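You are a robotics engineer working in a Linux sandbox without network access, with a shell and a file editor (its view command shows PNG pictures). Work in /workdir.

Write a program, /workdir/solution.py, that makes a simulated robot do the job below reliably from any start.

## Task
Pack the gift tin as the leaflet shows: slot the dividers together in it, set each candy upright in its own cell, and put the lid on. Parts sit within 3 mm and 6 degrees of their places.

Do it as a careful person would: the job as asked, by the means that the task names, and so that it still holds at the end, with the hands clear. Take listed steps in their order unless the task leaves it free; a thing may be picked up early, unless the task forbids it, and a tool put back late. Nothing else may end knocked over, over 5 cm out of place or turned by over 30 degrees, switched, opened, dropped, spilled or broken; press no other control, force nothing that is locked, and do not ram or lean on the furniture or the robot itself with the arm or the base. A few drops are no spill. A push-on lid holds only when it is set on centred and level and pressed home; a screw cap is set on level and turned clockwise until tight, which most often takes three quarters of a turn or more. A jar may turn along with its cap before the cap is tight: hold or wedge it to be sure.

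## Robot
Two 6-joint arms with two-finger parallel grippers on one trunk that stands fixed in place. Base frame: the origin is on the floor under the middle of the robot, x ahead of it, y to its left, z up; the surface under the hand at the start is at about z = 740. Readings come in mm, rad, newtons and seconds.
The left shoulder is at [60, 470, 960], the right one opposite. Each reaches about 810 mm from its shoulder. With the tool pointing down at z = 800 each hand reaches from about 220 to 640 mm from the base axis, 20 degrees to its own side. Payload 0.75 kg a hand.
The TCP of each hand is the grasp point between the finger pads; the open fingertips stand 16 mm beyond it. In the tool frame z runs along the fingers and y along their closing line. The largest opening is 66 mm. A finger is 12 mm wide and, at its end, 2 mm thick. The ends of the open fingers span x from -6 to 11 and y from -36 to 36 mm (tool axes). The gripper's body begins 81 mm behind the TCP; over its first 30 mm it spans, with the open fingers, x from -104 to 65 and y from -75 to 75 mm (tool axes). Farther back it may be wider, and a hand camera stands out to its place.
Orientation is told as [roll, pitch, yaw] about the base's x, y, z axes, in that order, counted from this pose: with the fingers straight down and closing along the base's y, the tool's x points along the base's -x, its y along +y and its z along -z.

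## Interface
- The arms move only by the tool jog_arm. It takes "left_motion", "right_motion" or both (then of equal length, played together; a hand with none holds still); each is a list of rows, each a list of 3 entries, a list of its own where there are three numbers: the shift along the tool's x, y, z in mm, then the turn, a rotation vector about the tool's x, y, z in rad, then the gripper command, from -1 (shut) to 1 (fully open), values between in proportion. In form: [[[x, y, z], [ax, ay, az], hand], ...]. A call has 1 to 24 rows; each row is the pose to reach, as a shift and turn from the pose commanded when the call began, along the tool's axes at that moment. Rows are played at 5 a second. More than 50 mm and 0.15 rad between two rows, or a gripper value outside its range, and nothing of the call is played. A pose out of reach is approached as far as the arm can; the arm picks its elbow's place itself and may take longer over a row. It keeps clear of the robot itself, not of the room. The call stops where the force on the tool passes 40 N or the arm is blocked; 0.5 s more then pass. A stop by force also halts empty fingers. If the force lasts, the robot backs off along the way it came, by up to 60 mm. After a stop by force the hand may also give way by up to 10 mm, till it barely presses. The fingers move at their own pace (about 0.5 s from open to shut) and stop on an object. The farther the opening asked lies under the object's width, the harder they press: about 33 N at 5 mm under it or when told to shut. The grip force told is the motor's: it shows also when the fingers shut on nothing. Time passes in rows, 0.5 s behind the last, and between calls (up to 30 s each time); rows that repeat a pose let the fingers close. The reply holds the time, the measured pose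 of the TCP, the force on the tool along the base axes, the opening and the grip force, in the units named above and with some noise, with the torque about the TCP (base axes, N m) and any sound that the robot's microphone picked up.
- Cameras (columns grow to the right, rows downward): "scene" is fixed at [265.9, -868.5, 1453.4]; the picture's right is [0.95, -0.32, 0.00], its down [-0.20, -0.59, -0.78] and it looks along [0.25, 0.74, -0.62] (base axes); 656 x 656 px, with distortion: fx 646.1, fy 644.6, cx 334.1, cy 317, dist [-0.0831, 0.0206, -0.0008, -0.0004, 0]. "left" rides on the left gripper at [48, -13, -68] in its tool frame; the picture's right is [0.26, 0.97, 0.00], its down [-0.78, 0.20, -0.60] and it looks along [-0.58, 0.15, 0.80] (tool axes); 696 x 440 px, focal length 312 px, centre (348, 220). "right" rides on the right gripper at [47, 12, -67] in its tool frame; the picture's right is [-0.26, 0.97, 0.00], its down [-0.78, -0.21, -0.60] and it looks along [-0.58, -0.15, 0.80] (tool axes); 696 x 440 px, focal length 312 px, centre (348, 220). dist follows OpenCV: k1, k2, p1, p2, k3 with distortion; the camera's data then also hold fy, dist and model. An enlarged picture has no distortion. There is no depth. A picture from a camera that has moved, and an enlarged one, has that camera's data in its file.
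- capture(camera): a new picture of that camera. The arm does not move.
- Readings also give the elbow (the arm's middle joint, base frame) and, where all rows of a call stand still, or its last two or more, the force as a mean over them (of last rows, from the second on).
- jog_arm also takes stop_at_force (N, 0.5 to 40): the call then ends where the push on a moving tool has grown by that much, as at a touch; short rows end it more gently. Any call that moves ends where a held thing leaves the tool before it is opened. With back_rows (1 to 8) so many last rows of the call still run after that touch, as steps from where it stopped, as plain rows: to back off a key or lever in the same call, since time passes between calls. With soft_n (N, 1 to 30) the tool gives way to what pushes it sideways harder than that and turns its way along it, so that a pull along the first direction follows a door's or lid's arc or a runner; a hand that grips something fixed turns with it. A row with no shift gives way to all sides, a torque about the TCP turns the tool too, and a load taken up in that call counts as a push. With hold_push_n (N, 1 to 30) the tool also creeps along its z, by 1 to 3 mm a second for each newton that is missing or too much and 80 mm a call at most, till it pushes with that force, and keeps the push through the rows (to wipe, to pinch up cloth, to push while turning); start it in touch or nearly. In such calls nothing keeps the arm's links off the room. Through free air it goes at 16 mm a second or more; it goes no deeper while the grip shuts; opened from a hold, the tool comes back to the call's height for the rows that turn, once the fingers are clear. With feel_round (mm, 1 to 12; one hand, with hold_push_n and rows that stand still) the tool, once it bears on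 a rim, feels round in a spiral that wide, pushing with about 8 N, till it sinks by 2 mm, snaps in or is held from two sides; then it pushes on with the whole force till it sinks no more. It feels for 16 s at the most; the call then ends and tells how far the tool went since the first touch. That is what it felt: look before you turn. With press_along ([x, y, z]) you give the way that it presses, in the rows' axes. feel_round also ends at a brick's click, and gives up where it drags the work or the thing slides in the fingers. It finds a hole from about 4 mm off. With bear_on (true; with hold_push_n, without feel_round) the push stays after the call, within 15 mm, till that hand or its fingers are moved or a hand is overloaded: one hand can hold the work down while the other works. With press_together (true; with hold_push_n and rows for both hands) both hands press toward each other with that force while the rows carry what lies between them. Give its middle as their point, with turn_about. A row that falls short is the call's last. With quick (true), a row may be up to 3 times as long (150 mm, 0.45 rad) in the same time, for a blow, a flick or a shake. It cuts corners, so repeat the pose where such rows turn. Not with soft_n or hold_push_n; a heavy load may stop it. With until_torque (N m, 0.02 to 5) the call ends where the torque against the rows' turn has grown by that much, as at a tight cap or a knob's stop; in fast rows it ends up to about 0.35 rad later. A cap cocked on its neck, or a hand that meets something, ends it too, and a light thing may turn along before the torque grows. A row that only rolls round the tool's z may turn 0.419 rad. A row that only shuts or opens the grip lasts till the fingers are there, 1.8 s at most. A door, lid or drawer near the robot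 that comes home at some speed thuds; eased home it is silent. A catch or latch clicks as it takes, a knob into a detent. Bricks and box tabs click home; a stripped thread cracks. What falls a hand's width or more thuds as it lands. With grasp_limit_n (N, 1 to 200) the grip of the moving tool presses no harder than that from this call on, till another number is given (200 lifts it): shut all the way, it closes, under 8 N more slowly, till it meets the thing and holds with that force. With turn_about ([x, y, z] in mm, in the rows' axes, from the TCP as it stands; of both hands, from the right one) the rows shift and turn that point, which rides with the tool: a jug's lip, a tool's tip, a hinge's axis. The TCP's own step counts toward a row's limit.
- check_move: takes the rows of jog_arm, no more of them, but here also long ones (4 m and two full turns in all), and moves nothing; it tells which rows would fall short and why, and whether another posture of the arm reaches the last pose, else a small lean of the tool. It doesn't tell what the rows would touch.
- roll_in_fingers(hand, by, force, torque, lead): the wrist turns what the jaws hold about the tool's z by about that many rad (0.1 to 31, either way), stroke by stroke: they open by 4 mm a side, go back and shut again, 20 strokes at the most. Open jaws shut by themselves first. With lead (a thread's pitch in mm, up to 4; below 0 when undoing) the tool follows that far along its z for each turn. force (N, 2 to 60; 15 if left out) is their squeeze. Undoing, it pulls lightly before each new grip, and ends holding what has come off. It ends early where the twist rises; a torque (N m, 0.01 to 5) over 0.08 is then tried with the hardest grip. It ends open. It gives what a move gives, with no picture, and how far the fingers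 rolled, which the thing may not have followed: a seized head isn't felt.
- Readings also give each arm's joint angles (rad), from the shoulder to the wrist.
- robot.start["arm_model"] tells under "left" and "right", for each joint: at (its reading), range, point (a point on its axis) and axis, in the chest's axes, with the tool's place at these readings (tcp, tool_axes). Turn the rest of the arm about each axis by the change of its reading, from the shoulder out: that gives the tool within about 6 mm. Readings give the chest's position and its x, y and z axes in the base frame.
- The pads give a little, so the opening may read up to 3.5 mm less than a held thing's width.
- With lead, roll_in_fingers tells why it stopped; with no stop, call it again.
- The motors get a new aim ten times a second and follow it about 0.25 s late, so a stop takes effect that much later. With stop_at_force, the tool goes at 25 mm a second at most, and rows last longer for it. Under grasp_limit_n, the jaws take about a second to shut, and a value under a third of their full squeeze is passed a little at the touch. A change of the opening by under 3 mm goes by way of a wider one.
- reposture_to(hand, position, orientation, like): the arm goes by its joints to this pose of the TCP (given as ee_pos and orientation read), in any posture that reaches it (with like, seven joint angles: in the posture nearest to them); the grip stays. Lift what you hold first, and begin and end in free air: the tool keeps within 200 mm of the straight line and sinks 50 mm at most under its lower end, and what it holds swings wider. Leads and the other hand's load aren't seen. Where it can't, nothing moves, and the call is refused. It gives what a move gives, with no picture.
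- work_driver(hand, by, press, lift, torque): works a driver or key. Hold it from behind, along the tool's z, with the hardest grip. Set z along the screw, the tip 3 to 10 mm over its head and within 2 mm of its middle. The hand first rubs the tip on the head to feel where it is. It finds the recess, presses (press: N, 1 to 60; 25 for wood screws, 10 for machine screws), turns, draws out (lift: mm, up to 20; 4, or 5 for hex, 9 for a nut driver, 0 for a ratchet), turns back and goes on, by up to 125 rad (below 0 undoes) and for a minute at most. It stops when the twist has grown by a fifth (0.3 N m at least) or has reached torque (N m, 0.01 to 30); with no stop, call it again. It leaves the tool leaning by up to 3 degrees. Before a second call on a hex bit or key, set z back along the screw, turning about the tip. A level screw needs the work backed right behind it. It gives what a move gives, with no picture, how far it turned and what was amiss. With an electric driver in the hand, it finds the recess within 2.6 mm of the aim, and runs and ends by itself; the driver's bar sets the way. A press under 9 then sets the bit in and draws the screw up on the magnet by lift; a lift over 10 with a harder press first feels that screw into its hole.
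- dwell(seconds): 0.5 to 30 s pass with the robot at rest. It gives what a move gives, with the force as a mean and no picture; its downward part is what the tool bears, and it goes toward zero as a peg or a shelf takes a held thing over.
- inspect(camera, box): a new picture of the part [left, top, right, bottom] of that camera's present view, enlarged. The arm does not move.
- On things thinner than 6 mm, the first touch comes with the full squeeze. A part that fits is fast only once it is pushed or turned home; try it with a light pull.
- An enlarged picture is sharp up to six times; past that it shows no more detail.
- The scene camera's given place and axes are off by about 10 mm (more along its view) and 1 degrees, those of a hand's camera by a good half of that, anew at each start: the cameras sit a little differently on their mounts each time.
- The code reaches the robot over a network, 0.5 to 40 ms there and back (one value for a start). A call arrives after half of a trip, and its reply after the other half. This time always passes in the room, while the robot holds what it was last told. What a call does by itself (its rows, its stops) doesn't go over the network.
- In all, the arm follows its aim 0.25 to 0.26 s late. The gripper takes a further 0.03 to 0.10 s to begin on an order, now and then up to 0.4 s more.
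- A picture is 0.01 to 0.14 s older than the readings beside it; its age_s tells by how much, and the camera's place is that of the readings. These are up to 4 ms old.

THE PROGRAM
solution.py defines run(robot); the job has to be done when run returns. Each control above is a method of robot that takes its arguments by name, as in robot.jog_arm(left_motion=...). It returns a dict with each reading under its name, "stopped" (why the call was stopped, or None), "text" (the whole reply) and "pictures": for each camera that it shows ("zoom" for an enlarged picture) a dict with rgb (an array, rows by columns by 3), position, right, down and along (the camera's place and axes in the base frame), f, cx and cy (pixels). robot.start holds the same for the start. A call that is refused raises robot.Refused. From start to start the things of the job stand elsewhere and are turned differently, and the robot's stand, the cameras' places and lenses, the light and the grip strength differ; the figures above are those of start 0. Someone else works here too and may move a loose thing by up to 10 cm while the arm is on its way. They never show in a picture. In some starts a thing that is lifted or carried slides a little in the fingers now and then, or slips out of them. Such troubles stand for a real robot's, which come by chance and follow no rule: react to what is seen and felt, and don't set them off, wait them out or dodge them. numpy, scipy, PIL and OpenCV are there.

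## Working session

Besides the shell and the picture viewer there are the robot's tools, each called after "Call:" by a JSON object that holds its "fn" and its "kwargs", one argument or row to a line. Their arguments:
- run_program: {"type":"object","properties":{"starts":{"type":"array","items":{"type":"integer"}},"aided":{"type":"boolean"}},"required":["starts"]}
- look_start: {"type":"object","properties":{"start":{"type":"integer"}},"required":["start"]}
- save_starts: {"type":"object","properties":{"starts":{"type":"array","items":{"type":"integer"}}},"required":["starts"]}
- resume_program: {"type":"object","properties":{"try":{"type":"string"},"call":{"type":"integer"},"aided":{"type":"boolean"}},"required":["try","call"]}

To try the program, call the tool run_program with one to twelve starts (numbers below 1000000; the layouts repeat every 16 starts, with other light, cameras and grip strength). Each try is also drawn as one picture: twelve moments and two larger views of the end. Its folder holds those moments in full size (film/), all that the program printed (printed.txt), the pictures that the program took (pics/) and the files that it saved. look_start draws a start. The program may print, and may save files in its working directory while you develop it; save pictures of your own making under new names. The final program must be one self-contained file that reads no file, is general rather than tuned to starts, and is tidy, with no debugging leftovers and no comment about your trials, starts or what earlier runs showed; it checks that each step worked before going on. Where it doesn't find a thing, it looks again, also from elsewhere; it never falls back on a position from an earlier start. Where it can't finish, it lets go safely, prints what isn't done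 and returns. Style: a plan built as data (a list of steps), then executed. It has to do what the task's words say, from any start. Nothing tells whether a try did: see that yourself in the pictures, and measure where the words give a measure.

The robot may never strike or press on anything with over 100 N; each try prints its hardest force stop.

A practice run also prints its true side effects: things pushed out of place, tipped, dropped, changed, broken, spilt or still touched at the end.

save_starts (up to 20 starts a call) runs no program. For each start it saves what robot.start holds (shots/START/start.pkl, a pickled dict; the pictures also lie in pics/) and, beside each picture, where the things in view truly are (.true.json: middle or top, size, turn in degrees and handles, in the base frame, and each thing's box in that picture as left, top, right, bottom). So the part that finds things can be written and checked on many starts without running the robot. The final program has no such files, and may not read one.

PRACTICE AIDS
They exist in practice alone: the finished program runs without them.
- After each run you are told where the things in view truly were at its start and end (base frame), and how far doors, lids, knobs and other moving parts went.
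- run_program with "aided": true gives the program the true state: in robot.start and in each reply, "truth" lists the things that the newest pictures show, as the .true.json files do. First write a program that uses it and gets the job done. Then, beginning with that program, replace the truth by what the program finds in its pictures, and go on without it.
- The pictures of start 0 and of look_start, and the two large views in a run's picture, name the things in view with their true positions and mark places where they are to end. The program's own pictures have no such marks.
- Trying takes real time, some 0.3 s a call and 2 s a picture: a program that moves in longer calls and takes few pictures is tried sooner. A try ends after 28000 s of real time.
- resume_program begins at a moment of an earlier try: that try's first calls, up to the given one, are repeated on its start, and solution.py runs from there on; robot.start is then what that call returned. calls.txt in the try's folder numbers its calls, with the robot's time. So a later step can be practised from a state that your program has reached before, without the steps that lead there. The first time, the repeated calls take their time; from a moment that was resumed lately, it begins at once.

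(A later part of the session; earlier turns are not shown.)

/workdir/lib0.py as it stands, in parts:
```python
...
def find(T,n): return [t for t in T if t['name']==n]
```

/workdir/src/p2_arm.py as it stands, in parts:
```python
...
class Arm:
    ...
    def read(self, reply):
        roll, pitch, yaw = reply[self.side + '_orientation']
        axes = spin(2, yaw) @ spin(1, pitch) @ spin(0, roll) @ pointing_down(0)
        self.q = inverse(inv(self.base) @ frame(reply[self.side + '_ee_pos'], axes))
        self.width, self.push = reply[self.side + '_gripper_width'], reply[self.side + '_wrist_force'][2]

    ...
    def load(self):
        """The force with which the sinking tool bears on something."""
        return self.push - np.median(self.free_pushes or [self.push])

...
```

Call:
{"fn": "run_program", "kwargs": {
  "starts": [20,21,22,23,24,25,26,27,28,29,30,31],
  "aided": true
}}

```text
start 20: the program ran to its end; ended at 1360 s after 924 calls; force stops 0; side effects: none; picture: runs/030_start20/film.png
truly, at the start (base frame, mm): gift tin middle [554.0, 30.0, 761.0], turned -177.0 degrees; short divider middle [386.0, 363.0, 756.0], turned 14.0 degrees; long divider middle [396.0, 324.0, 756.0], turned 14.0 degrees; short divider middle [406.0, 285.0, 756.0], turned 14.0 degrees; long divider middle [416.0, 247.0, 756.0], turned 14.0 degrees; divinity candy middle [385.0, -156.0, 759.0], turned 168.0 degrees; pecan chocolate middle [518.0, -383.0, 755.0], turned 81.0 degrees; pecan praline middle [357.0, -304.0, 759.0], turned -11.0 degrees; foil truffle middle [606.0, -116.0, 755.0], turned 112.0 degrees; pecan praline middle [364.0, -30.0, 755.0], turned 149.0 degrees; pecan chocolate middle [524.0, -319.0, 759.0], turned -134.0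 degrees; divinity candy middle [481.0, -259.0, 759.0], turned -11.0 degrees; pecan praline middle [370.0, 44.0, 755.0], turned -80.0 degrees; window lid middle [641.0, 313.0, 759.0], turned 172.0 degrees; candy tray middle [425.0, -220.0, 744.0], turned -90.0 degrees; divider block middle [401.0, 305.0, 747.0], turned -76.0 degrees
truly, at the end (base frame, mm): gift tin middle [366.0, -3.0, 761.0], turned -175.0 degrees; short divider middle [336.0, -6.0, 753.0], turned -85.0 degrees; long divider middle [368.0, -30.0, 753.0], turned -175.0 degrees; short divider middle [395.0, -1.0, 753.0], turned 95.0 degrees; long divider middle [363.0, 23.0, 753.0], turned 5.0 degrees; pecan praline middle [423.0, 1.0, 758.0], turned 6.0 degrees; divinity candy middle [362.0, 49.0, 758.0], turned 6.0 degrees; pecan chocolate middle [312.0, -62.0, 758.0], turned 2.0 degrees; pecan praline middle [429.0, -53.0, 758.0], turned 5.0 degrees; foil truffle middle [365.0, -3.0, 758.0], turned 142.0 degrees; pecan praline middle [305.0, -9.0, 758.0], turned 4.0 degrees; pecan chocolate middle [417.0, 57.0, 758.0], turned 7.0 degrees; divinity candy middle [371.0, -57.0, 758.0], turned 5.0 degrees; pecan praline middle [301.0, 46.0, 758.0], turned -176.0 degrees; window lid middle [641.0, 313.0, 759.0], turned 172.0 degrees; divider block middle [401.0, 305.0, 747.0], turned -76.0 degrees
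^^^^
  File "solution.py", line 1407, in pick
    self.sight(part, self.overview(arm, part.pose @ transfer.grip, apply(part.pose, part.hull() * (1.1, 1, 1))))
    ~~~~~~~~~~^^^^^^^^^^^^^^^^^^^^^^^^^^^^^^^^^^^^^^^^^^^^^^^^^^^^^^^^^^^^^^^^^^^^^^^^^^^^^^^^^^^^^^^^^^^^^^^^^^
  File "solution.py", line 1360, in sight
    raise Trouble(f'the {part.kind} is not where it was')
<run_path>.Trouble: the lid is not where it was

calls 924 pics 150 cpu 45

start 21: the program ran to its end; ended at 1238 s after 820 calls; force stops 0; side effects: none; picture: runs/030_start21/film.png
truly, at the start (base frame, mm): gift tin middle [494.0, 68.0, 761.0], turned -93.0 degrees; short divider middle [395.0, 380.0, 756.0], turned -6.0 degrees; long divider middle [391.0, 340.0, 756.0], turned -6.0 degrees; short divider middle [387.0, 300.0, 756.0], turned -6.0 degrees; long divider middle [383.0, 261.0, 756.0], turned -6.0 degrees; pecan praline middle [555.0, -110.0, 759.0], turned -41.0 degrees; divinity candy middle [621.0, 66.0, 755.0], turned -156.0 degrees; pecan chocolate middle [346.0, 123.0, 755.0], turned -93.0 degrees; pecan praline middle [371.0, 181.0, 755.0], turned -3.0 degrees; foil truffle middle [389.0, -173.0, 755.0], turned -92.0 degrees; pecan praline middle [376.0, -88.0, 755.0], turned 98.0 degrees; pecan chocolate middle [314.0, -121.0, 755.0], turned 41.0 degrees; divinity candy middle [561.0, -202.0, 759.0], turned -167.0 degrees; pecan praline middle [287.0, -3.0, 755.0], turned -138.0 degrees; window lid middle [633.0, 359.0, 759.0], turned -79.0 degrees; candy tray middle [550.0, -200.0, 744.0], turned -94.0 degrees
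truly, at the end (base frame, mm): gift tin middle [341.0, 9.0, 761.0], turned -93.0 degrees; short divider middle [340.0, -21.0, 753.0], turned 177.0 degrees; long divider middle [368.0, 7.0, 753.0], turned 87.0 degrees; short divider middle [343.0, 38.0, 753.0], turned 177.0 degrees; long divider middle [314.0, 10.0, 753.0], turned 87.0 degrees; pecan praline middle [399.0, 66.0, 758.0], turned -93.0 degrees; divinity candy middle [621.0, 66.0, 755.0], turned -156.0 degrees; pecan chocolate middle [291.0, 71.0, 758.0], turned 87.0 degrees; pecan praline middle [345.0, 68.0, 758.0], turned -93.0 degrees; pecan praline middle [284.0, -46.0, 758.0], turned 87.0 degrees; pecan chocolate middle [392.0, -51.0, 758.0], turned -91.0 degrees; divinity candy middle [561.0, -202.0, 759.0], turned -167.0 degrees; pecan praline middle [337.0, -50.0, 758.0], turned -94.0 degrees; window lid middle [633.0, 359.0, 759.0], turned -79.0 degrees; candy tray middle [550.0, -200.0, 744.0], turned -94.0 degrees; divider block middle [389.0, 321.0, 747.0], turned -96.0 degrees
], TIN_FLOOR, 90 * DEG * (kind == 'short divider')))
    ~~~~~~~~~^^^^^^^^^^^^^^^^^^^^^^^^^^^^^^^^^^^^^^^^^^^^^^^^^^^^^^^^^^^^^^^^^^^^^^^^^^^^^^^^^^^^^^^^^^^^^^
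  File "solution.py", line 1589, in fill
    self.sight(done.part, view)
    ~~~~~~~~~~^^^^^^^^^^^^^^^^^
  File "solution.py", line 1360, in sight
    raise Trouble(f'the {part.kind} is not where it was')
<run_path>.Trouble: the chocolate is not where it was

calls 820 pics 134 cpu 41

start 22: the program ran to its end; ended at 1967 s after 1198 calls; force stops 0; side effects: none; picture: runs/030_start22/film.png
truly, at the start (base frame, mm): gift tin middle [568.0, -16.0, 761.0], turned 3.0 degrees; short divider middle [358.0, 262.0, 756.0], turned 5.0 degrees; long divider middle [362.0, 222.0, 756.0], turned 5.0 degrees; short divider middle [366.0, 182.0, 756.0], turned 5.0 degrees; long divider middle [369.0, 142.0, 756.0], turned 5.0 degrees; pecan praline middle [569.0, -278.0, 759.0], turned 140.0 degrees; divinity candy middle [648.0, -179.0, 755.0], turned -144.0 degrees; pecan chocolate middle [399.0, -356.0, 759.0], turned -26.0 degrees; pecan praline middle [387.0, 51.0, 755.0], turned -113.0 degrees; foil truffle middle [640.0, -409.0, 755.0], turned 129.0 degrees; pecan praline middle [288.0, -200.0, 755.0], turned 109.0 degrees; pecan chocolate middle [340.0, -87.0, 755.0], turned 158.0 degrees; divinity candy middle [307.0, -373.0, 755.0], turned -144.0 degrees; pecan praline middle [567.0, -363.0, 759.0], turned 179.0 degrees; window lid middle [657.0, 317.0, 759.0], turned 35.0 degrees; candy tray middle [475.0, -270.0, 744.0], turned -90.0 degrees
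truly, at the end (base frame, mm): gift tin middle [363.0, 0.0, 761.0], turned 2.0 degrees; short divider middle [333.0, -2.0, 753.0], turned -87.0 degrees; long divider middle [364.0, -28.0, 753.0], turned -178.0 degrees; short divider middle [392.0, 1.0, 753.0], turned 92.0 degrees; long divider middle [362.0, 26.0, 753.0], turned 2.0 degrees; pecan praline middle [305.0, -4.0, 758.0], turned -177.0 degrees; divinity candy middle [365.0, -53.0, 758.0], turned 2.0 degrees; pecan chocolate middle [305.0, -59.0, 758.0], turned 3.0 degrees; pecan praline middle [303.0, 49.0, 758.0], turned -179.0 degrees; foil truffle middle [364.0, 0.0, 758.0], turned -109.0 degrees; pecan praline middle [421.0, 0.0, 758.0], turned 2.0 degrees; pecan chocolate middle [418.0, 55.0, 758.0], turned -177.0 degrees; divinity candy middle [359.0, 51.0, 758.0], turned 3.0 degrees; pecan praline middle [423.0, -55.0, 758.0], turned -177.0 degrees; window lid middle [362.0, 0.0, 790.0], turned 2.0 degrees; blue flavor card middle [431.0, 588.0, 766.0], turned -90.0 degrees
calls 1198 pics 214 cpu 58

start 23: the program ran to its end; ended at 1099 s after 713 calls; force stops 0; side effects: gt long0 is still touched; picture: runs/030_start23/film.png
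truly, at the start (base frame, mm): gift tin middle [561.0, 142.0, 761.0], turned -180.0 degrees; short divider middle [424.0, 405.0, 756.0], turned -20.0 degrees; long divider middle [410.0, 367.0, 756.0], turned -20.0 degrees; short divider middle [397.0, 329.0, 756.0], turned -20.0 degrees; long divider middle [383.0, 292.0, 756.0], turned -20.0 degrees; pecan praline middle [434.0, -324.0, 755.0], turned -172.0 degrees; divinity candy middle [654.0, -320.0, 755.0], turned 134.0 degrees; pecan chocolate middle [386.0, 111.0, 755.0], turned -65.0 degrees; pecan praline middle [535.0, -158.0, 759.0], turned -110.0 degrees; foil truffle middle [316.0, 69.0, 755.0], turned -164.0 degrees; pecan praline middle [314.0, -74.0, 755.0], turned 98.0 degrees; pecan chocolate middle [598.0, 1.0, 755.0], turned 25.0 degrees; divinity candy middle [572.0, -89.0, 759.0], turned 3.0 degrees; pecan praline middle [685.0, -229.0, 755.0], turned -56.0 degrees; window lid middle [734.0, 407.0, 759.0], turned -4.0 degrees; divider block middle [404.0, 348.0, 747.0], turned -110.0 degrees
truly, at the end (base frame, mm): gift tin middle [351.0, 52.0, 761.0], turned -178.0 degrees; short divider middle [321.0, 51.0, 753.0], turned -88.0 degrees; long divider middle [351.0, 25.0, 753.0], turned 1.0 degrees; short divider middle [380.0, 53.0, 753.0], turned 92.0 degrees; long divider middle [349.0, 79.0, 753.0], turned 2.0 degrees; pecan praline middle [291.0, 104.0, 758.0], turned -1.0 degrees; pecan chocolate middle [434.0, -142.0, 759.0], turned -4.0 degrees; pecan praline middle [398.0, -10.0, 759.0], turned -124.0 degrees; foil truffle middle [435.0, -217.0, 759.0], turned -105.0 degrees; pecan praline middle [293.0, 51.0, 758.0], turned 1.0 degrees; pecan chocolate middle [598.0, 1.0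, 755.0], turned 25.0 degrees; divinity candy middle [572.0, -89.0, 759.0], turned 3.0 degrees; pecan praline middle [412.0, 53.0, 758.0], turned 6.0 degrees; window lid middle [734.0, 407.0, 759.0], turned -4.0 degrees; candy tray middle [473.0, -169.0, 744.0], turned -90.0 degrees; divider block middle [404.0, 348.0, 747.0], turned -110.0 degrees
f.bring(there or self.loose(kind), place)
  File "solution.py", line 1575, in bring
    self.transfer(chosen)
    ~~~~~~~~~~~~~^^^^^^^^
  File "solution.py", line 1539, in transfer
    self.pick(transfer)
    ~~~~~~~~~^^^^^^^^^^
  File "solution.py", line 1415, in pick
    raise Trouble(f'the fingers met something on the way to the {part.kind}')
<run_path>.Trouble: the fingers met something on the way to the praline

calls 713 pics 122 cpu 36

start 24: the program ran to its end; ended at 452 s after 249 calls; force stops 0; side effects: none; picture: runs/030_start24/film.png
truly, at the start (base frame, mm): gift tin middle [512.0, 24.0, 761.0], turned 178.0 degrees; short divider middle [380.0, 344.0, 756.0], turned 17.0 degrees; long divider middle [392.0, 305.0, 756.0], turned 17.0 degrees; short divider middle [403.0, 267.0, 756.0], turned 17.0 degrees; long divider middle [415.0, 229.0, 756.0], turned 17.0 degrees; pecan praline middle [661.0, -226.0, 755.0], turned 167.0 degrees; divinity candy middle [295.0, -381.0, 755.0], turned -134.0 degrees; pecan chocolate middle [293.0, 73.0, 755.0], turned 152.0 degrees; pecan praline middle [363.0, 58.0, 755.0], turned -62.0 degrees; foil truffle middle [539.0, -178.0, 759.0], turned -97.0 degrees; pecan praline middle [345.0, -98.0, 755.0], turned -136.0 degrees; pecan chocolate middle [290.0, -250.0, 755.0], turned -160.0 degrees; divinity candy middle [669.0, -330.0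, 755.0], turned -73.0 degrees; pecan praline middle [599.0, -414.0, 755.0], turned -173.0 degrees; window lid middle [631.0, 304.0, 759.0], turned -102.0 degrees; candy tray middle [475.0, -270.0, 744.0], turned -90.0 degrees
truly, at the end (base frame, mm): gift tin middle [512.0, 24.0, 761.0], turned 178.0 degrees; short divider middle [380.0, 344.0, 756.0], turned 17.0 degrees; long divider middle [392.0, 305.0, 756.0], turned 17.0 degrees; short divider middle [403.0, 267.0, 756.0], turned 17.0 degrees; long divider middle [415.0, 229.0, 756.0], turned 17.0 degrees; pecan praline middle [661.0, -226.0, 755.0], turned 167.0 degrees; divinity candy middle [295.0, -381.0, 755.0], turned -134.0 degrees; pecan chocolate middle [293.0, 73.0, 755.0], turned 152.0 degrees; pecan praline middle [284.0, -160.0, 755.0], turned 0.0 degrees; foil truffle middle [539.0, -178.0, 759.0], turned -97.0 degrees; pecan praline middle [345.0, -98.0, 755.0], turned -136.0 degrees; pecan chocolate middle [290.0, -250.0, 755.0], turned -160.0 degrees; divinity candy middle [669.0, -330.0, 755.0], turned -73.0 degrees; pecan praline middle [599.0, -414.0, 755.0], turned -173.0 degrees; window lid middle [631.0, 304.0, 759.0], turned -102.0 degrees; blue flavor card middle [431.0, 588.0, 766.0], turned -90.0 degrees
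], self.parts + [Part('tin', station)]))
    ~~~~~~~~~~~~~^^^^^^^^^^^^^^^^^^^^^^^^^^^^^^^^^^^^^^^^^^^^^^^^^^^^^^^^^^^^^^^^^^^^^^^^^^^
  File "solution.py", line 1539, in transfer
    self.pick(transfer)
    ~~~~~~~~~^^^^^^^^^^
  File "solution.py", line 1415, in pick
    raise Trouble(f'the fingers met something on the way to the {part.kind}')
<run_path>.Trouble: the fingers met something on the way to the chocolate

calls 249 pics 72 cpu 22

start 25: the program ran to its end; ended at 1625 s after 1207 calls; force stops 0; side effects: none; picture: runs/030_start25/film.png
truly, at the start (base frame, mm): gift tin middle [478.0, -34.0, 761.0], turned -15.0 degrees; short divider middle [401.0, 264.0, 756.0], turned -6.0 degrees; long divider middle [396.0, 224.0, 756.0], turned -6.0 degrees; short divider middle [392.0, 185.0, 756.0], turned -6.0 degrees; long divider middle [388.0, 145.0, 756.0], turned -6.0 degrees; pecan praline middle [295.0, -105.0, 755.0], turned -149.0 degrees; divinity candy middle [311.0, 48.0, 755.0], turned 87.0 degrees; pecan chocolate middle [376.0, -227.0, 759.0], turned 126.0 degrees; pecan praline middle [415.0, -301.0, 759.0], turned 59.0 degrees; foil truffle middle [610.0, -256.0, 755.0], turned 159.0 degrees; pecan praline middle [656.0, -330.0, 755.0], turned -85.0 degrees; pecan chocolate middle [643.0, 44.0, 755.0], turned -66.0 degrees; divinity candy middle [504.0, -342.0, 759.0], turned -29.0 degrees; pecan praline middle [342.0, -352.0, 759.0], turned -52.0 degrees; window lid middle [627.0, 244.0, 759.0], turned 170.0 degrees; candy tray middle [414.0, -305.0, 744.0], turned -106.0 degrees
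truly, at the end (base frame, mm): gift tin middle [301.0, 80.0, 761.0], turned 29.0 degrees; short divider middle [372.0, 343.0, 756.0], turned 1.0 degrees; long divider middle [313.0, 56.0, 753.0], turned 29.0 degrees; short divider middle [372.0, 263.0, 756.0], turned 1.0 degrees; long divider middle [402.0, 167.0, 773.0], turned 55.0 degrees; divinity candy middle [484.0, -268.0, 759.0], turned -121.0 degrees; pecan chocolate middle [376.0, -227.0, 759.0], turned 126.0 degrees; pecan praline middle [415.0, -301.0, 759.0], turned 59.0 degrees; foil truffle middle [610.0, -256.0, 755.0], turned 159.0 degrees; pecan praline middle [656.0, -330.0, 755.0], turned -85.0 degrees; pecan chocolate middle [643.0, 44.0, 755.0], turned -66.0 degrees; divinity candy middle [504.0, -342.0, 759.0], turned -29.0 degrees; pecan praline middle [342.0, -352.0, 759.0], turned -52.0 degrees; window lid middle [627.0, 244.0, 759.0], turned 170.0 degrees; divider block middle [372.0, 283.0, 747.0], turned -89.0 degrees; candy tray middle [414.0, -305.0, 744.0], turned -106.0 degrees
~~~~~~~~~~~~~~~~~^^^^^^^^^^^^
  File "solution.py", line 1594, in pack
    self.fill(kind, flat(column * CELL[0], row * CELL[1], TIN_FLOOR, 90 * DEG * (kind == 'short divider')))
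    ~~~~~~~~~^^^^^^^^^^^^^^^^^^^^^^^^^^^^^^^^^^^^^^^^^^^^^^^^^^^^^^^^^^^^^^^^^^^^^^^^^^^^^^^^^^^^^^^^^^^^^^
  File "solution.py", line 1585, in fill
    raise Trouble(f'no {kind} is in sight')
<run_path>.Trouble: no long divider is in sight

calls 1207 pics 118 cpu 34

start 26: the program ran to its end; ended at 908 s after 600 calls; force stops 0; side effects: none; picture: runs/030_start26/film.png
truly, at the start (base frame, mm): gift tin middle [594.0, 73.0, 761.0], turned -168.0 degrees; short divider middle [420.0, 399.0, 756.0], turned -5.0 degrees; long divider middle [417.0, 359.0, 756.0], turned -5.0 degrees; short divider middle [413.0, 319.0, 756.0], turned -5.0 degrees; long divider middle [410.0, 279.0, 756.0], turned -5.0 degrees; pecan praline middle [341.0, -247.0, 755.0], turned -172.0 degrees; divinity candy middle [538.0, -368.0, 755.0], turned -53.0 degrees; pecan chocolate middle [437.0, 43.0, 755.0], turned 165.0 degrees; pecan praline middle [651.0, -352.0, 755.0], turned -138.0 degrees; foil truffle middle [635.0, -93.0, 755.0], turned 101.0 degrees; pecan praline middle [284.0, -276.0, 755.0], turned -152.0 degrees; pecan chocolate middle [432.0, -277.0, 759.0], turned -96.0 degrees; divinity candy middle [466.0, -143.0, 759.0], turned -126.0 degrees; pecan praline middle [400.0, 135.0, 755.0], turned -40.0 degrees; window lid middle [734.0, 319.0, 759.0], turned -114.0 degrees; divider block middle [415.0, 339.0, 747.0], turned -95.0 degrees
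truly, at the end (base frame, mm): gift tin middle [352.0, 6.0, 761.0], turned -178.0 degrees; short divider middle [322.0, 5.0, 753.0], turned -88.0 degrees; long divider middle [352.0, -21.0, 753.0], turned -178.0 degrees; short divider middle [381.0, 7.0, 753.0], turned 91.0 degrees; long divider middle [351.0, 32.0, 753.0], turned 2.0 degrees; pecan praline middle [293.0, 4.0, 758.0], turned 2.0 degrees; divinity candy middle [538.0, -368.0, 755.0], turned -53.0 degrees; pecan chocolate middle [371.0, 114.0, 756.0], turned -15.0 degrees; pecan praline middle [714.0, -368.0, 755.0], turned -141.0 degrees; foil truffle middle [635.0, -93.0, 755.0], turned 101.0 degrees; pecan praline middle [412.0, 8.0, 758.0], turned 3.0 degrees; pecan chocolate middle [432.0, -277.0, 759.0], turned -96.0 degrees; divinity candy middle [466.0, -143.0, 759.0], turned -126.0 degrees; pecan praline middle [290.0, 57.0, 758.0], turned 180.0 degrees; window lid middle [734.0, 319.0, 759.0], turned -114.0 degrees; candy tray middle [475.0, -220.0, 744.0], turned -90.0 degrees
 1575, in bring
    self.transfer(chosen)
    ~~~~~~~~~~~~~^^^^^^^^
  File "solution.py", line 1539, in transfer
    self.pick(transfer)
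    ~~~~~~~~~^^^^^^^^^^
  File "solution.py", line 1411, in pick
    self.sight(part, arm.look())
    ~~~~~~~~~~^^^^^^^^^^^^^^^^^^
  File "solution.py", line 1360, in sight
    raise Trouble(f'the {part.kind} is not where it was')
<run_path>.Trouble: the praline is not where it was

calls 600 pics 113 cpu 33

start 27: the program ran to its end; ended at 691 s after 448 calls; force stops 0; side effects: none; picture: runs/030_start27/film.png
truly, at the start (base frame, mm): gift tin middle [511.0, 110.0, 761.0], turned -169.0 degrees; short divider middle [377.0, 378.0, 756.0], turned -10.0 degrees; long divider middle [371.0, 339.0, 756.0], turned -10.0 degrees; short divider middle [364.0, 299.0, 756.0], turned -10.0 degrees; long divider middle [357.0, 260.0, 756.0], turned -10.0 degrees; pecan praline middle [574.0, -178.0, 759.0], turned -106.0 degrees; divinity candy middle [475.0, -31.0, 755.0], turned -109.0 degrees; pecan chocolate middle [613.0, -328.0, 755.0], turned -26.0 degrees; pecan praline middle [364.0, 125.0, 755.0], turned -112.0 degrees; foil truffle middle [377.0, -240.0, 759.0], turned 131.0 degrees; pecan praline middle [406.0, -105.0, 759.0], turned -171.0 degrees; pecan chocolate middle [293.0, 39.0, 755.0], turned -132.0 degrees; divinity candy middle [541.0, -71.0, 759.0], turned -78.0 degrees; pecan praline middle [302.0, -217.0, 755.0], turned -44.0 degrees; window lid middle [643.0, 397.0, 759.0], turned -78.0 degrees; candy tray middle [475.0, -170.0, 744.0], turned -90.0 degrees
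truly, at the end (base frame, mm): gift tin middle [347.0, 50.0, 761.0], turned -179.0 degrees; short divider middle [377.0, 378.0, 756.0], turned -10.0 degrees; long divider middle [347.0, 23.0, 753.0], turned 0.0 degrees; short divider middle [376.0, 50.0, 753.0], turned 91.0 degrees; long divider middle [346.0, 77.0, 753.0], turned 0.0 degrees; pecan praline middle [574.0, -178.0, 759.0], turned -106.0 degrees; divinity candy middle [475.0, -31.0, 755.0], turned -109.0 degrees; pecan chocolate middle [613.0, -328.0, 755.0], turned -26.0 degrees; pecan praline middle [428.0, -177.0, 759.0], turned 176.0 degrees; foil truffle middle [377.0, -240.0, 759.0], turned 131.0 degrees; pecan praline middle [406.0, -105.0, 759.0], turned -171.0 degrees; pecan chocolate middle [311.0, -102.0, 755.0], turned -180.0 degrees; divinity candy middle [541.0, -71.0, 759.0], turned -78.0 degrees; pecan praline middle [302.0, -217.0, 755.0], turned -44.0 degrees; window lid middle [643.0, 397.0, 759.0], turned -78.0 degrees; candy tray middle [475.0, -170.0, 744.0], turned -90.0 degrees
clip(q, JOINT_LOW, JOINT_HIGH) for q in path])
    ~~~~~~~~~~~^^^^^^^^^^^^^^^^^^^^^^^^^^^^^^^^^^^^^^^^^^^^^^^^^^^
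  File "solution.py", line 280, in follow
    self.play(commands + commands[-1:])
    ~~~~~~~~~^^^^^^^^^^^^^^^^^^^^^^^^^^
  File "solution.py", line 264, in play
    raise Trouble(f'the {self.side} arm stopped: {reply["stopped"] or "out of reach"}')
<run_path>.Trouble: the right arm stopped: out of reach

calls 448 pics 95 cpu 28

start 28: the program ran to its end; ended at 1550 s after 1050 calls; force stops 0; side effects: none; picture: runs/030_start28/film.png
truly, at the start (base frame, mm): gift tin middle [547.0, 132.0, 761.0], turned -86.0 degrees; short divider middle [418.0, 416.0, 756.0], turned -11.0 degrees; long divider middle [410.0, 377.0, 756.0], turned -11.0 degrees; short divider middle [403.0, 337.0, 756.0], turned -11.0 degrees; long divider middle [395.0, 298.0, 756.0], turned -11.0 degrees; pecan praline middle [297.0, -177.0, 755.0], turned 169.0 degrees; divinity candy middle [321.0, -98.0, 755.0], turned 2.0 degrees; pecan chocolate middle [352.0, 66.0, 755.0], turned 50.0 degrees; pecan praline middle [551.0, -8.0, 755.0], turned 16.0 degrees; foil truffle middle [658.0, -251.0, 755.0], turned -148.0 degrees; pecan praline middle [314.0, -31.0, 755.0], turned -95.0 degrees; pecan chocolate middle [416.0, 81.0, 755.0], turned 165.0 degrees; divinity candy middle [316.0, -308.0, 755.0], turned 141.0 degrees; pecan praline middle [442.0, -142.0, 759.0], turned -130.0 degrees; window lid middle [689.0, 352.0, 759.0], turned 91.0 degrees; divider block middle [406.0, 357.0, 747.0], turned -101.0 degrees
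truly, at the end (base frame, mm): gift tin middle [344.0, 50.0, 761.0], turned -86.0 degrees; short divider middle [347.0, 21.0, 753.0], turned -176.0 degrees; long divider middle [371.0, 53.0, 753.0], turned 94.0 degrees; short divider middle [343.0, 80.0, 753.0], turned -176.0 degrees; long divider middle [318.0, 49.0, 753.0], turned 94.0 degrees; pecan praline middle [348.0, -8.0, 758.0], turned 94.0 degrees; divinity candy middle [292.0, 46.0, 758.0], turned 95.0 degrees; pecan chocolate middle [288.0, 107.0, 758.0], turned 93.0 degrees; pecan praline middle [394.0, 111.0, 758.0], turned 96.0 degrees; foil truffle middle [346.0, 50.0, 758.0], turned 179.0 degrees; pecan praline middle [342.0, 109.0, 758.0], turned 93.0 degrees; pecan chocolate middle [402.0, -4.0, 758.0], turned 95.0 degrees; divinity candy middle [398.0, 53.0, 758.0], turned -86.0 degrees; window lid middle [344.0, 50.0, 790.0], turned 94.0 degrees; divider block middle [407.0, 358.0, 747.0], turned -101.0 degrees; blue flavor card middle [431.0, 688.0, 766.0], turned -90.0 degrees
calls 1050 pics 157 cpu 46

start 29: the program ran to its end; ended at 1120 s after 764 calls; force stops 0; side effects: none; picture: runs/030_start29/film.png
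truly, at the start (base frame, mm): gift tin middle [415.0, 40.0, 761.0], turned -136.0 degrees; short divider middle [390.0, 330.0, 756.0], turned -2.0 degrees; long divider middle [389.0, 290.0, 756.0], turned -2.0 degrees; short divider middle [387.0, 250.0, 756.0], turned -2.0 degrees; long divider middle [386.0, 210.0, 756.0], turned -2.0 degrees; pecan praline middle [292.0, -255.0, 755.0], turned -29.0 degrees; divinity candy middle [657.0, -193.0, 755.0], turned 66.0 degrees; pecan chocolate middle [621.0, -78.0, 755.0], turned 102.0 degrees; pecan praline middle [479.0, -422.0, 755.0], turned 32.0 degrees; foil truffle middle [655.0, -295.0, 755.0], turned 57.0 degrees; pecan praline middle [296.0, -123.0, 755.0], turned -41.0 degrees; pecan chocolate middle [541.0, -197.0, 759.0], turned 71.0 degrees; divinity candy middle [386.0, -428.0, 755.0], turned 48.0 degrees; pecan praline middle [660.0, -359.0, 755.0], turned -72.0 degrees; window lid middle [655.0, 314.0, 759.0], turned 60.0 degrees; divider block middle [388.0, 270.0, 747.0], turned -92.0 degrees
truly, at the end (base frame, mm): gift tin middle [353.0, 3.0, 761.0], turned -104.0 degrees; short divider middle [346.0, -25.0, 753.0], turned 165.0 degrees; long divider middle [379.0, -4.0, 753.0], turned 76.0 degrees; short divider middle [361.0, 31.0, 753.0], turned 166.0 degrees; long divider middle [327.0, 10.0, 753.0], turned 76.0 degrees; pecan praline middle [369.0, 60.0, 758.0], turned 76.0 degrees; divinity candy middle [657.0, -193.0, 755.0], turned 66.0 degrees; pecan chocolate middle [621.0, -78.0, 755.0], turned 102.0 degrees; pecan praline middle [286.0, -40.0, 758.0], turned 75.0 degrees; foil truffle middle [655.0, -295.0, 755.0], turned 57.0 degrees; pecan praline middle [338.0, -54.0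, 758.0], turned -104.0 degrees; pecan chocolate middle [317.0, 75.0, 758.0], turned -104.0 degrees; divinity candy middle [386.0, -428.0, 755.0], turned 48.0 degrees; pecan praline middle [421.0, 46.0, 758.0], turned -105.0 degrees; window lid middle [655.0, 314.0, 759.0], turned 60.0 degrees; divider block middle [388.0, 270.0, 747.0], turned -92.0 degrees
575, in bring
    self.transfer(chosen)
    ~~~~~~~~~~~~~^^^^^^^^
  File "solution.py", line 1539, in transfer
    self.pick(transfer)
    ~~~~~~~~~^^^^^^^^^^
  File "solution.py", line 1411, in pick
    self.sight(part, arm.look())
    ~~~~~~~~~~^^^^^^^^^^^^^^^^^^
  File "solution.py", line 1360, in sight
    raise Trouble(f'the {part.kind} is not where it was')
<run_path>.Trouble: the chocolate is not where it was

calls 764 pics 130 cpu 38

start 30: the program ran to its end; ended at 1123 s after 714 calls; force stops 0; side effects: none; picture: runs/030_start30/film.png
truly, at the start (base frame, mm): gift tin middle [615.0, 142.0, 761.0], turned -89.0 degrees; short divider middle [356.0, 304.0, 756.0], turned 18.0 degrees; long divider middle [368.0, 266.0, 756.0], turned 18.0 degrees; short divider middle [381.0, 228.0, 756.0], turned 18.0 degrees; long divider middle [394.0, 190.0, 756.0], turned 18.0 degrees; pecan praline middle [328.0, -205.0, 755.0], turned -4.0 degrees; divinity candy middle [412.0, 53.0, 755.0], turned 82.0 degrees; pecan chocolate middle [679.0, -317.0, 755.0], turned -37.0 degrees; pecan praline middle [496.0, -301.0, 759.0], turned 13.0 degrees; foil truffle middle [383.0, -30.0, 755.0], turned -30.0 degrees; pecan praline middle [546.0, -374.0, 755.0], turned 117.0 degrees; pecan chocolate middle [615.0, -9.0, 755.0], turned 72.0 degrees; divinity candy middle [489.0,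 -174.0, 759.0], turned -1.0 degrees; pecan praline middle [286.0, -70.0, 755.0], turned 84.0 degrees; window lid middle [601.0, 393.0, 759.0], turned 88.0 degrees; candy tray middle [475.0, -220.0, 744.0], turned -90.0 degrees
truly, at the end (base frame, mm): gift tin middle [354.0, 4.0, 761.0], turned -88.0 degrees; short divider middle [355.0, -25.0, 753.0], turned -179.0 degrees; long divider middle [381.0, 5.0, 753.0], turned 92.0 degrees; short divider middle [354.0, 33.0, 753.0], turned -179.0 degrees; long divider middle [328.0, 4.0, 753.0], turned 92.0 degrees; pecan praline middle [408.0, 65.0, 758.0], turned -89.0 degrees; divinity candy middle [427.0, -214.0, 759.0], turned 2.0 degrees; pecan chocolate middle [679.0, -317.0, 755.0], turned -37.0 degrees; pecan praline middle [301.0, -55.0, 758.0], turned -90.0 degrees; foil truffle middle [304.0, -137.0, 755.0], turned -31.0 degrees; pecan praline middle [356.0, -54.0, 758.0], turned 92.0 degrees; pecan chocolate middle [615.0, -9.0, 755.0], turned 72.0 degrees; divinity candy middle [489.0, -174.0, 759.0], turned -1.0 degrees; pecan praline middle [354.0, 62.0, 758.0], turned -89.0 degrees; window lid middle [601.0, 393.0, 759.0], turned 88.0 degrees; candy tray middle [475.0, -220.0, 744.0], turned -90.0 degrees
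   ~~~~~~~~~~~~~~~~~^^^^^^^^^^^^
  File "solution.py", line 1594, in pack
    self.fill(kind, flat(column * CELL[0], row * CELL[1], TIN_FLOOR, 90 * DEG * (kind == 'short divider')))
    ~~~~~~~~~^^^^^^^^^^^^^^^^^^^^^^^^^^^^^^^^^^^^^^^^^^^^^^^^^^^^^^^^^^^^^^^^^^^^^^^^^^^^^^^^^^^^^^^^^^^^^^
  File "solution.py", line 1585, in fill
    raise Trouble(f'no {kind} is in sight')
<run_path>.Trouble: no chocolate is in sight

calls 714 pics 119 cpu 38

start 31: the program ran to its end; ended at 1110 s after 745 calls; force stops 0; side effects: none; picture: runs/030_start31/film.png
truly, at the start (base frame, mm): gift tin middle [487.0, 121.0, 761.0], turned 0.0 degrees; short divider middle [374.0, 432.0, 756.0], turned -9.0 degrees; long divider middle [367.0, 393.0, 756.0], turned -9.0 degrees; short divider middle [361.0, 353.0, 756.0], turned -9.0 degrees; long divider middle [354.0, 314.0, 756.0], turned -9.0 degrees; pecan praline middle [295.0, -174.0, 755.0], turned -59.0 degrees; divinity candy middle [622.0, -196.0, 755.0], turned 90.0 degrees; pecan chocolate middle [522.0, -105.0, 759.0], turned 136.0 degrees; pecan praline middle [610.0, -325.0, 755.0], turned 44.0 degrees; foil truffle middle [287.0, -13.0, 755.0], turned 42.0 degrees; pecan praline middle [372.0, -322.0, 755.0], turned -162.0 degrees; pecan chocolate middle [305.0, 109.0, 755.0], turned -177.0 degrees; divinity candy middle [637.0, 119.0, 755.0], turned 69.0 degrees; pecan praline middle [627.0, 49.0, 755.0], turned -21.0 degrees; window lid middle [647.0, 397.0, 759.0], turned -9.0 degrees; candy tray middle [475.0, -170.0, 744.0], turned -90.0 degrees
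truly, at the end (base frame, mm): gift tin middle [356.0, 40.0, 761.0], turned 0.0 degrees; short divider middle [326.0, 40.0, 753.0], turned 90.0 degrees; long divider middle [355.0, 14.0, 753.0], turned 0.0 degrees; short divider middle [384.0, 40.0, 753.0], turned 90.0 degrees; long divider middle [356.0, 67.0, 753.0], turned 0.0 degrees; pecan praline middle [296.0, 42.0, 758.0], turned -180.0 degrees; divinity candy middle [622.0, -196.0, 755.0], turned 90.0 degrees; pecan chocolate middle [522.0, -105.0, 759.0], turned 136.0 degrees; pecan praline middle [297.0, 95.0, 758.0], turned 177.0 degrees; foil truffle middle [337.0, 181.0, 755.0], turned 45.0 degrees; pecan praline middle [415.0, 42.0, 758.0], turned 0.0 degrees; pecan chocolate middle [415.0, 94.0, 758.0], turned -177.0 degrees; divinity candy middle [690.0, 136.0, 755.0], turned 72.0 degrees; pecan praline middle [412.0, -14.0, 758.0], turned 0.0 degrees; window lid middle [647.0, 397.0, 759.0], turned -9.0 degrees; candy tray middle [475.0, -170.0, 744.0], turned -90.0 degrees
], TIN_FLOOR, 90 * DEG * (kind == 'short divider')))
    ~~~~~~~~~^^^^^^^^^^^^^^^^^^^^^^^^^^^^^^^^^^^^^^^^^^^^^^^^^^^^^^^^^^^^^^^^^^^^^^^^^^^^^^^^^^^^^^^^^^^^^^
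  File "solution.py", line 1589, in fill
    self.sight(done.part, view)
    ~~~~~~~~~~^^^^^^^^^^^^^^^^^
  File "solution.py", line 1360, in sight
    raise Trouble(f'the {part.kind} is not where it was')
<run_path>.Trouble: the chocolate is not where it was

calls 745 pics 123 cpu 46
```

```bash
cd /workdir && cp solution.py tmp/sol030.py && for d in runs/030_*; do echo "## $(basename $d) $(grep empty $d/notes.txt | tr '\n' ' ')"; grep -v '~' $d/notes.txt | grep -B1 'TROUBLE' | grep -v '^--' | sed 's/  */ /g' | cut -c1-130 | head -14; done
```

```text
## 030_start20 [2] empty 0.0 [8] empty 0.0 
[555] gripped praline 32.3 [ 0.13 1.22 0.02 -0.46 -0.17 -0.05] [-0.71 -1.19 0.08]
[556] TROUBLE! the right arm stopped: stopped in row 6 (right hand): the held thing left the tool; the commanded pose is now the m
[721] fit chocolate 25 0.42 [-0.22 -1.56 0. 0. -0. 0.54]
[721] TROUBLE! the chocolate is not where it was
[924] fit lid 82 0.48 [-2.15 -0.49 0.07 0.02 -0.02 -0.84]
[924] TROUBLE! the lid is not where it was
## 030_start21 [2] empty 0.2 [8] empty 0.4 
[672] fit chocolate 22 0.37 [-1.72 1.31 0. 0. -0. -1.12]
[672] TROUBLE! the chocolate is not where it was
[727] gripped chocolate 32.4 [ 0.13 0.98 -0.03 -0.17 0.54 -0.08] [-0.54 -0.45 0.16]
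[728] TROUBLE! the right arm stopped: stopped in row 6 (right hand): the held thing left the tool; the commanded pose is now the m
[820] fit chocolate 26 0.43 [ 2.98 5.57 0. -0. -0. -33.07]
[820] TROUBLE! the chocolate is not where it was
## 030_start22 [2] empty 0.1 [8] empty 0.0 
[630] fit chocolate 28 0.47 [ 2.9 0.03 -0. 0. -0. -13.13]
[630] TROUBLE! the chocolate is not where it was
[765] fit tin 5 0.56 [ 0.04 -0.04 0.04 0. 0.02 0.03]
[765] TROUBLE the tin is not where it was
[904] fit tin 13 0.87 [ 0.48 0. 0.02 -0. 0.02 0.12]
[904] TROUBLE the tin is not where it was
[918] fit tin 15 0.94 [ 0.35 0.87 -0.3 0.06 -0.05 0.06]
[918] TROUBLE the tin is not where it was
[932] fit tin 15 0.94 [ 0.24 1.08 -0.38 0.07 -0.07 0.03]
[932] TROUBLE the tin is not where it was
[946] fit tin 13 1.0 [ 0.23 0. 0.01 -0. 0.01 0.06]
[946] TROUBLE the tin is not where it was
[960] fit tin 16 0.89 [ 0.35 0.92 -0.31 0.06 -0.06 0.11]
[960] TROUBLE the tin is not where it was
## 030_start23 [2] empty 0.2 [8] empty 0.0 
[403] gripped praline 32.9 [-1.95 1.54 -0.27 0.18 -0.4 -0.28] [0.08 0.85 0.95]
[404] TROUBLE! the right arm stopped: stopped in row 6 (right hand): the held thing left the tool; the commanded pose is now the m
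[507] gripped praline 32.2 [-0.28 -0.62 0.86 -0.14 0.31 -0.05] [-0.23 -0.88 0.77]
[509] TROUBLE the right arm stopped: stopped in row 13 (right hand): the held thing left the tool; the commanded pose is now the m
[509] TROUBLE! the right arm stopped: stopped in row 13 (right hand): the held thing left the tool; the commanded pose is now the 
[660] hover [ 0. -0. 0. 0. 0. 0.]
[670] TROUBLE the praline met something on the way down
[704] fit praline 60 1.0 [ 3.19 0.71 -0. -0. 0. 0.53]
[713] TROUBLE! the fingers met something on the way to the praline
## 030_start24 [2] empty 0.0 [8] empty 0.2 
[92] gripped praline 31.9 [-2.99 -1.08 -1.05 0.02 -0.57 -0.13] [ 1.08 0.76 -0.27]
[93] TROUBLE! the right arm stopped: stopped in row 5 (right hand): the held thing left the tool; the commanded pose is now the me
[170] fit chocolate 54 0.9 [ -2.79 -3.51 0. -0. -0. -11.44]
[184] TROUBLE! the fingers met something on the way to the chocolate
[233] fit chocolate 60 1.0 [-2.29 -0.67 0. -0. 0. -1.58]
[249] TROUBLE! the fingers met something on the way to the chocolate
## 030_start25 [2] empty 0.1 [8] empty 0.1 
[208] touch ends 1.3 1.6 along -0.7 z 22.4 F 6.0
[208] TROUBLE the divider does not go in
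[240] touch ends 0.4 0.3 along 0.5 z 22.7 F 5.2
[240] TROUBLE the divider does not go in
[265] touch ends 1.2 1.1 along -0.4 z 22.5 F 5.1
[265] TROUBLE the divider does not go in
[300] touch ends -0.1 -1.0 along -0.5 z 22.4 F 8.2
[300] TROUBLE the divider does not go in
[332] touch ends 5.2 5.3 along -0.7 z 22.9 F 7.4
[332] TROUBLE the divider does not go in
[358] touch ends -2.8 -2.3 along -0.3 z 22.2 F 5.6
[358] TROUBLE the divider does not go in
[383] touch ends 1.1 1.1 along -0.6 z 22.5 F 6.5
[383] TROUBLE the divider does not go in
## 030_start26 [2] empty 0.0 [8] empty 0.0 
[89] gripped chocolate 33.3 [-1.71 0.02 -1.33 -0.05 -0.69 -0.02] [0.85 0.53 0.82]
[91] TROUBLE the right arm stopped: stopped in row 5 (right hand): the held thing left the tool; the commanded pose is now the mea
[91] TROUBLE! the right arm stopped: stopped in row 5 (right hand): the held thing left the tool; the commanded pose is now the me
[141] fit divinity 16 0.27 [-2.79 11.53 -0. 0. 0. 18.05]
[141] TROUBLE! the divinity is not where it was
[600] fit praline 0 0.0 [-5.62 9.37 -0. 0. 0. 14.92]
[600] TROUBLE! the praline is not where it was
## 030_start27 [2] empty 0.0 [8] empty 0.1 
[133] fit tin 16 0.26 [-0. -1.11 0.02 -0.06 -0. 0.15]
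[133] TROUBLE! the tin is not where it was
[400] fit short divider 15 0.41 [-0.04 0.29 -0. -0.3 0.09 1.23]
[400] TROUBLE! the short divider is not where it was
[447] fit short divider 41 0.51 [-8.92 -3.89 0.05 0. 0. 0.03]
[448] TROUBLE! the right arm stopped: out of reach
## 030_start28 [2] empty 0.0 [8] empty 0.0 
[138] gripped chocolate 32.2 [-2.63 -1.47 -1.49 0.15 -0.46 0.12] [ 0.17 -0.11 0.38]
[139] TROUBLE! the right arm stopped: stopped in row 5 (right hand): the held thing left the tool; the commanded pose is now the m
[412] touch ends 1.9 1.2 along -0.7 z 9.5 F 5.1
[412] TROUBLE the divider does not go in
[731] fit chocolate 56 0.93 [ 2.9 -1.48 -0. -0. 0. -0.5 ]
[737] TROUBLE! the right arm stopped: out of reach
## 030_start29 [2] empty 0.0 [8] empty 0.2 
[239] touch ends 0.2 -2.6 along -0.3 z 11.3 F 5.8
[239] TROUBLE the divider does not go in
[266] touch ends -0.4 0.2 along 0.3 z 11.0 F 5.6
[266] TROUBLE the divider does not go in
[499] fit praline 0 0.0 [10.5 -1.5 0. 0. 0. 0. ]
[499] TROUBLE! the praline is not where it was
[713] fit chocolate 19 0.32 [ -1.4 -5.38 -0. -0. 0. -30.6 ]
[713] TROUBLE! the chocolate is not where it was
[764] fit chocolate 27 0.45 [ -1.41 -8.18 0. 0. -0. -29.01]
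[764] TROUBLE! the chocolate is not where it was
## 030_start30 [2] empty 0.1 [8] empty 0.0 
[89] gripped divinity 30.3 [-0.34 1.44 -0.85 -0.15 -0.2 0.25] [ 0.03 -0.43 -0.84]
[90] TROUBLE! the right arm stopped: stopped in row 4 (right hand): the held thing left the tool; the commanded pose is now the me
[667] == pack chocolate 1 1
[667] TROUBLE! no chocolate is in sight
[714] rack short divider 38 0.23
[714] TROUBLE! no chocolate is in sight
## 030_start31 [2] empty 0.1 [8] empty 0.0 
[105] put chocolate [-0.26 -0.32 -1.89 -0.23 -0.28 0.04] 4.1
[108] TROUBLE! no grip reaches both places
[152] rack short divider 163 0.63
[152] TROUBLE! no grip reaches both places
[745] fit chocolate 25 0.42 [ -1.37 0.03 -0. 0. 0. -12.78]
[745] TROUBLE! the chocolate is not where it was
```

```bash
cd /workdir && cat > tmp/s1.py <<'E'
import pickle,glob,numpy as np,re
for d in sorted(glob.glob('/workdir/runs/030_*')):
    L=pickle.load(open(d+'/log.pkl','rb')); N=open(d+'/notes.txt').read().split('\n')
    for i,(n,k,r) in enumerate(L):
        if 'left the tool' in str(r.get('stopped')):
            s='right' if 'right_motion' in k else 'left'
            tr=[l for l in N if re.match(r'\[(\d+)\] transfer',l) and int(re.match(r'\[(\d+)',l)[1])<i][-1]
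            print(d[-7:],i,re.sub(' +',' ',tr)[:90]); print('    widths',[L[j][2].get(s+'_gripper_width') for j in range(i-2,i+2)],'z',[L[j][2][s+'_ee_pos'][2] for j in range(i-2,i+1)],'grip',[L[j][2].get(s+'_grasp_force') for j in range(i-2,i+1)],r['text'][r['text'].find('sound'):][:60] if 'sound' in r['text'] else '')
print(r['text'] if 0 else '')
E
python tmp/s1.py; python - <<'E'
import pickle
L=pickle.load(open('/workdir/runs/030_start24/log.pkl','rb')); print(L[93][2]['text'][:420])
E
for d in runs/030_*; do grep -E "gripped (pra|cho|div|tru)" $d/notes.txt | sed 's/\[ */[/g; s/  */ /g' | awk -v d=${d: -2} '{printf "%s/%s ", $4, $7} END {print " <"d}'; done
```

```text
start20 556 [543] transfer right praline [ 355.49 -303.59] -> [421.16 -56.28] lean -10 [ 0.93 0.94 1.0
    widths [48.0, 32.3, 6.6, 12.5] z [777.3, 777.1, 796.8] grip [0.0, 18.0, 0.0] 
start21 728 [716] transfer right chocolate [ 310.31 -118.5 ] -> [386.73 -53.15] lean -20 [ 1.06 0.9 1.
    widths [48.6, 32.4, 6.4, 12.3] z [769.0, 768.7, 788.2] grip [0.0, 18.3, 0.2] 
start23 404 [389] transfer right praline [ 532.38 -159.25] -> [288.67 102.68] lean -20 [1.08 1.05 0.82
    widths [48.2, 32.9, 5.4, 11.0] z [778.1, 777.2, 796.8] grip [0.2, 18.3, 0.1] 
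start23 509 [493] transfer right praline [ 548.25 -160.09] -> [289.26 48.14] lean -20 [1.01 0.9 1.14 0
    widths [32.2, 32.2, 8.5, 14.6] z [778.9, 806.3, 878.7] grip [17.5, 17.6, 0.0] 
start24 93 [80] transfer right praline [366.84 59.51] -> [ 290. -160.] lean -20 [0.74 0.53 1.91 0.47 
    widths [48.1, 31.9, 2.6, 8.7] z [772.2, 772.8, 784.1] grip [0.0, 18.8, 0.0] 
start26 91 [79] transfer right chocolate [434.67 49.45] -> [ 310. -140.] lean -20 [0.77 0.45 2.07 0.6
    widths [33.3, 33.3, 10.6, 16.8] z [770.7, 794.2, 826.7] grip [18.7, 18.8, 0.1] 
start28 139 [127] transfer right chocolate [346.36 63.55] -> [ 290. -240.] lean -20 [0.59 0.33 2.34 0.
    widths [48.4, 32.2, 1.0, 6.1] z [773.7, 773.4, 788.1] grip [0.1, 18.3, 0.1] 
start30 90 [79] transfer right divinity [419.86 46.22] -> [ 430. -220.] lean -20 [ 0.78 0.66 1.63 -0.
    widths [48.0, 30.3, 7.4, 13.3] z [772.7, 773.5, 780.1] grip [0.0, 18.3, 0.1] 

clock: 175.5
left_ee_pos: [336.9, 501.1, 973.3]
left_orientation: [-0.033, -0.009, 0.119]
left_wrist_force: [1.3, 0.9, 1.3]
left_wrist_torque: [0.0, 0.09, 0.0]
left_gripper_width: 66.0
left_grasp_force: 0.1
left_joint angles: [-0.134, -0.223, 0.0, 2.108, 0.035, 1.248, -0.028]
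left_elbow: [49.8, 467.1, 1266.0]
right_ee_pos: [367.8, 47.2, 784.1]
right_orientation: [-0.003, 0.356, -1.581]
right_wrist_force: [1.1, 1.6, 0
32.4/0.84 32.8/0.81 33.3/1.06 32.6/-0.34 32.8/-0.3 33.2/0.37 32.3/0.02 32.7/-0.06 32.6/0.37 32.7/0.43 32.6/0.69 32.8/0.96 32.4/-0.65 32.6/-1.06  <20
32.6/-0.37 33.0/2.02 33.3/1.93 32.5/0.12 32.6/-0.54 32.5/1.81 32.6/0.21 32.6/0.16 32.0/0.55 32.4/-0.03 32.4/1.35  <21
32.5/0.96 32.9/-0.22 32.8/1.12 32.1/1.15 32.6/0.12 32.5/0.65 32.4/0.13 32.6/0.52 32.3/2.21 33.1/0.05 33.1/-0.3 32.2/-0.03 32.7/-1.12  <22
32.4/-0.93 32.0/1.96 32.9/-0.27 33.0/0.89 32.2/0.86 32.5/0.97 32.7/1.47 32.3/-0.54  <23
31.9/-1.05 32.3/-0.15  <24
32.9/0.49  <25
33.3/-1.33 32.3/0.92 33.0/-0.48 33.2/1.69  <26
32.8/0.73 32.8/-0.01  <27
32.6/-0.39 32.4/1.38 32.2/-1.49 32.9/1.08 32.5/-0.28 33.0/-0.17 32.6/-0.89 32.5/1.38 32.6/-0.65 32.4/-0.45 33.0/0.79 33.0/-0.31 33.3/-0.61 32.0/0.49  <28
32.6/-0.07 32.5/-0.29 32.6/-0.23 32.5/0.85 32.7/1.61 32.8/1.01  <29
30.3/-0.85 32.7/0.47 32.7/0.64 32.6/0.21 32.4/-0.66 32.2/0.05 32.5/-0.28 32.5/-0.41  <30
32.9/0.23 32.5/0.61 32.3/1.81 32.8/0.4 32.8/1.37 32.6/-0.33 32.5/0.86 32.2/0.2  <31
```

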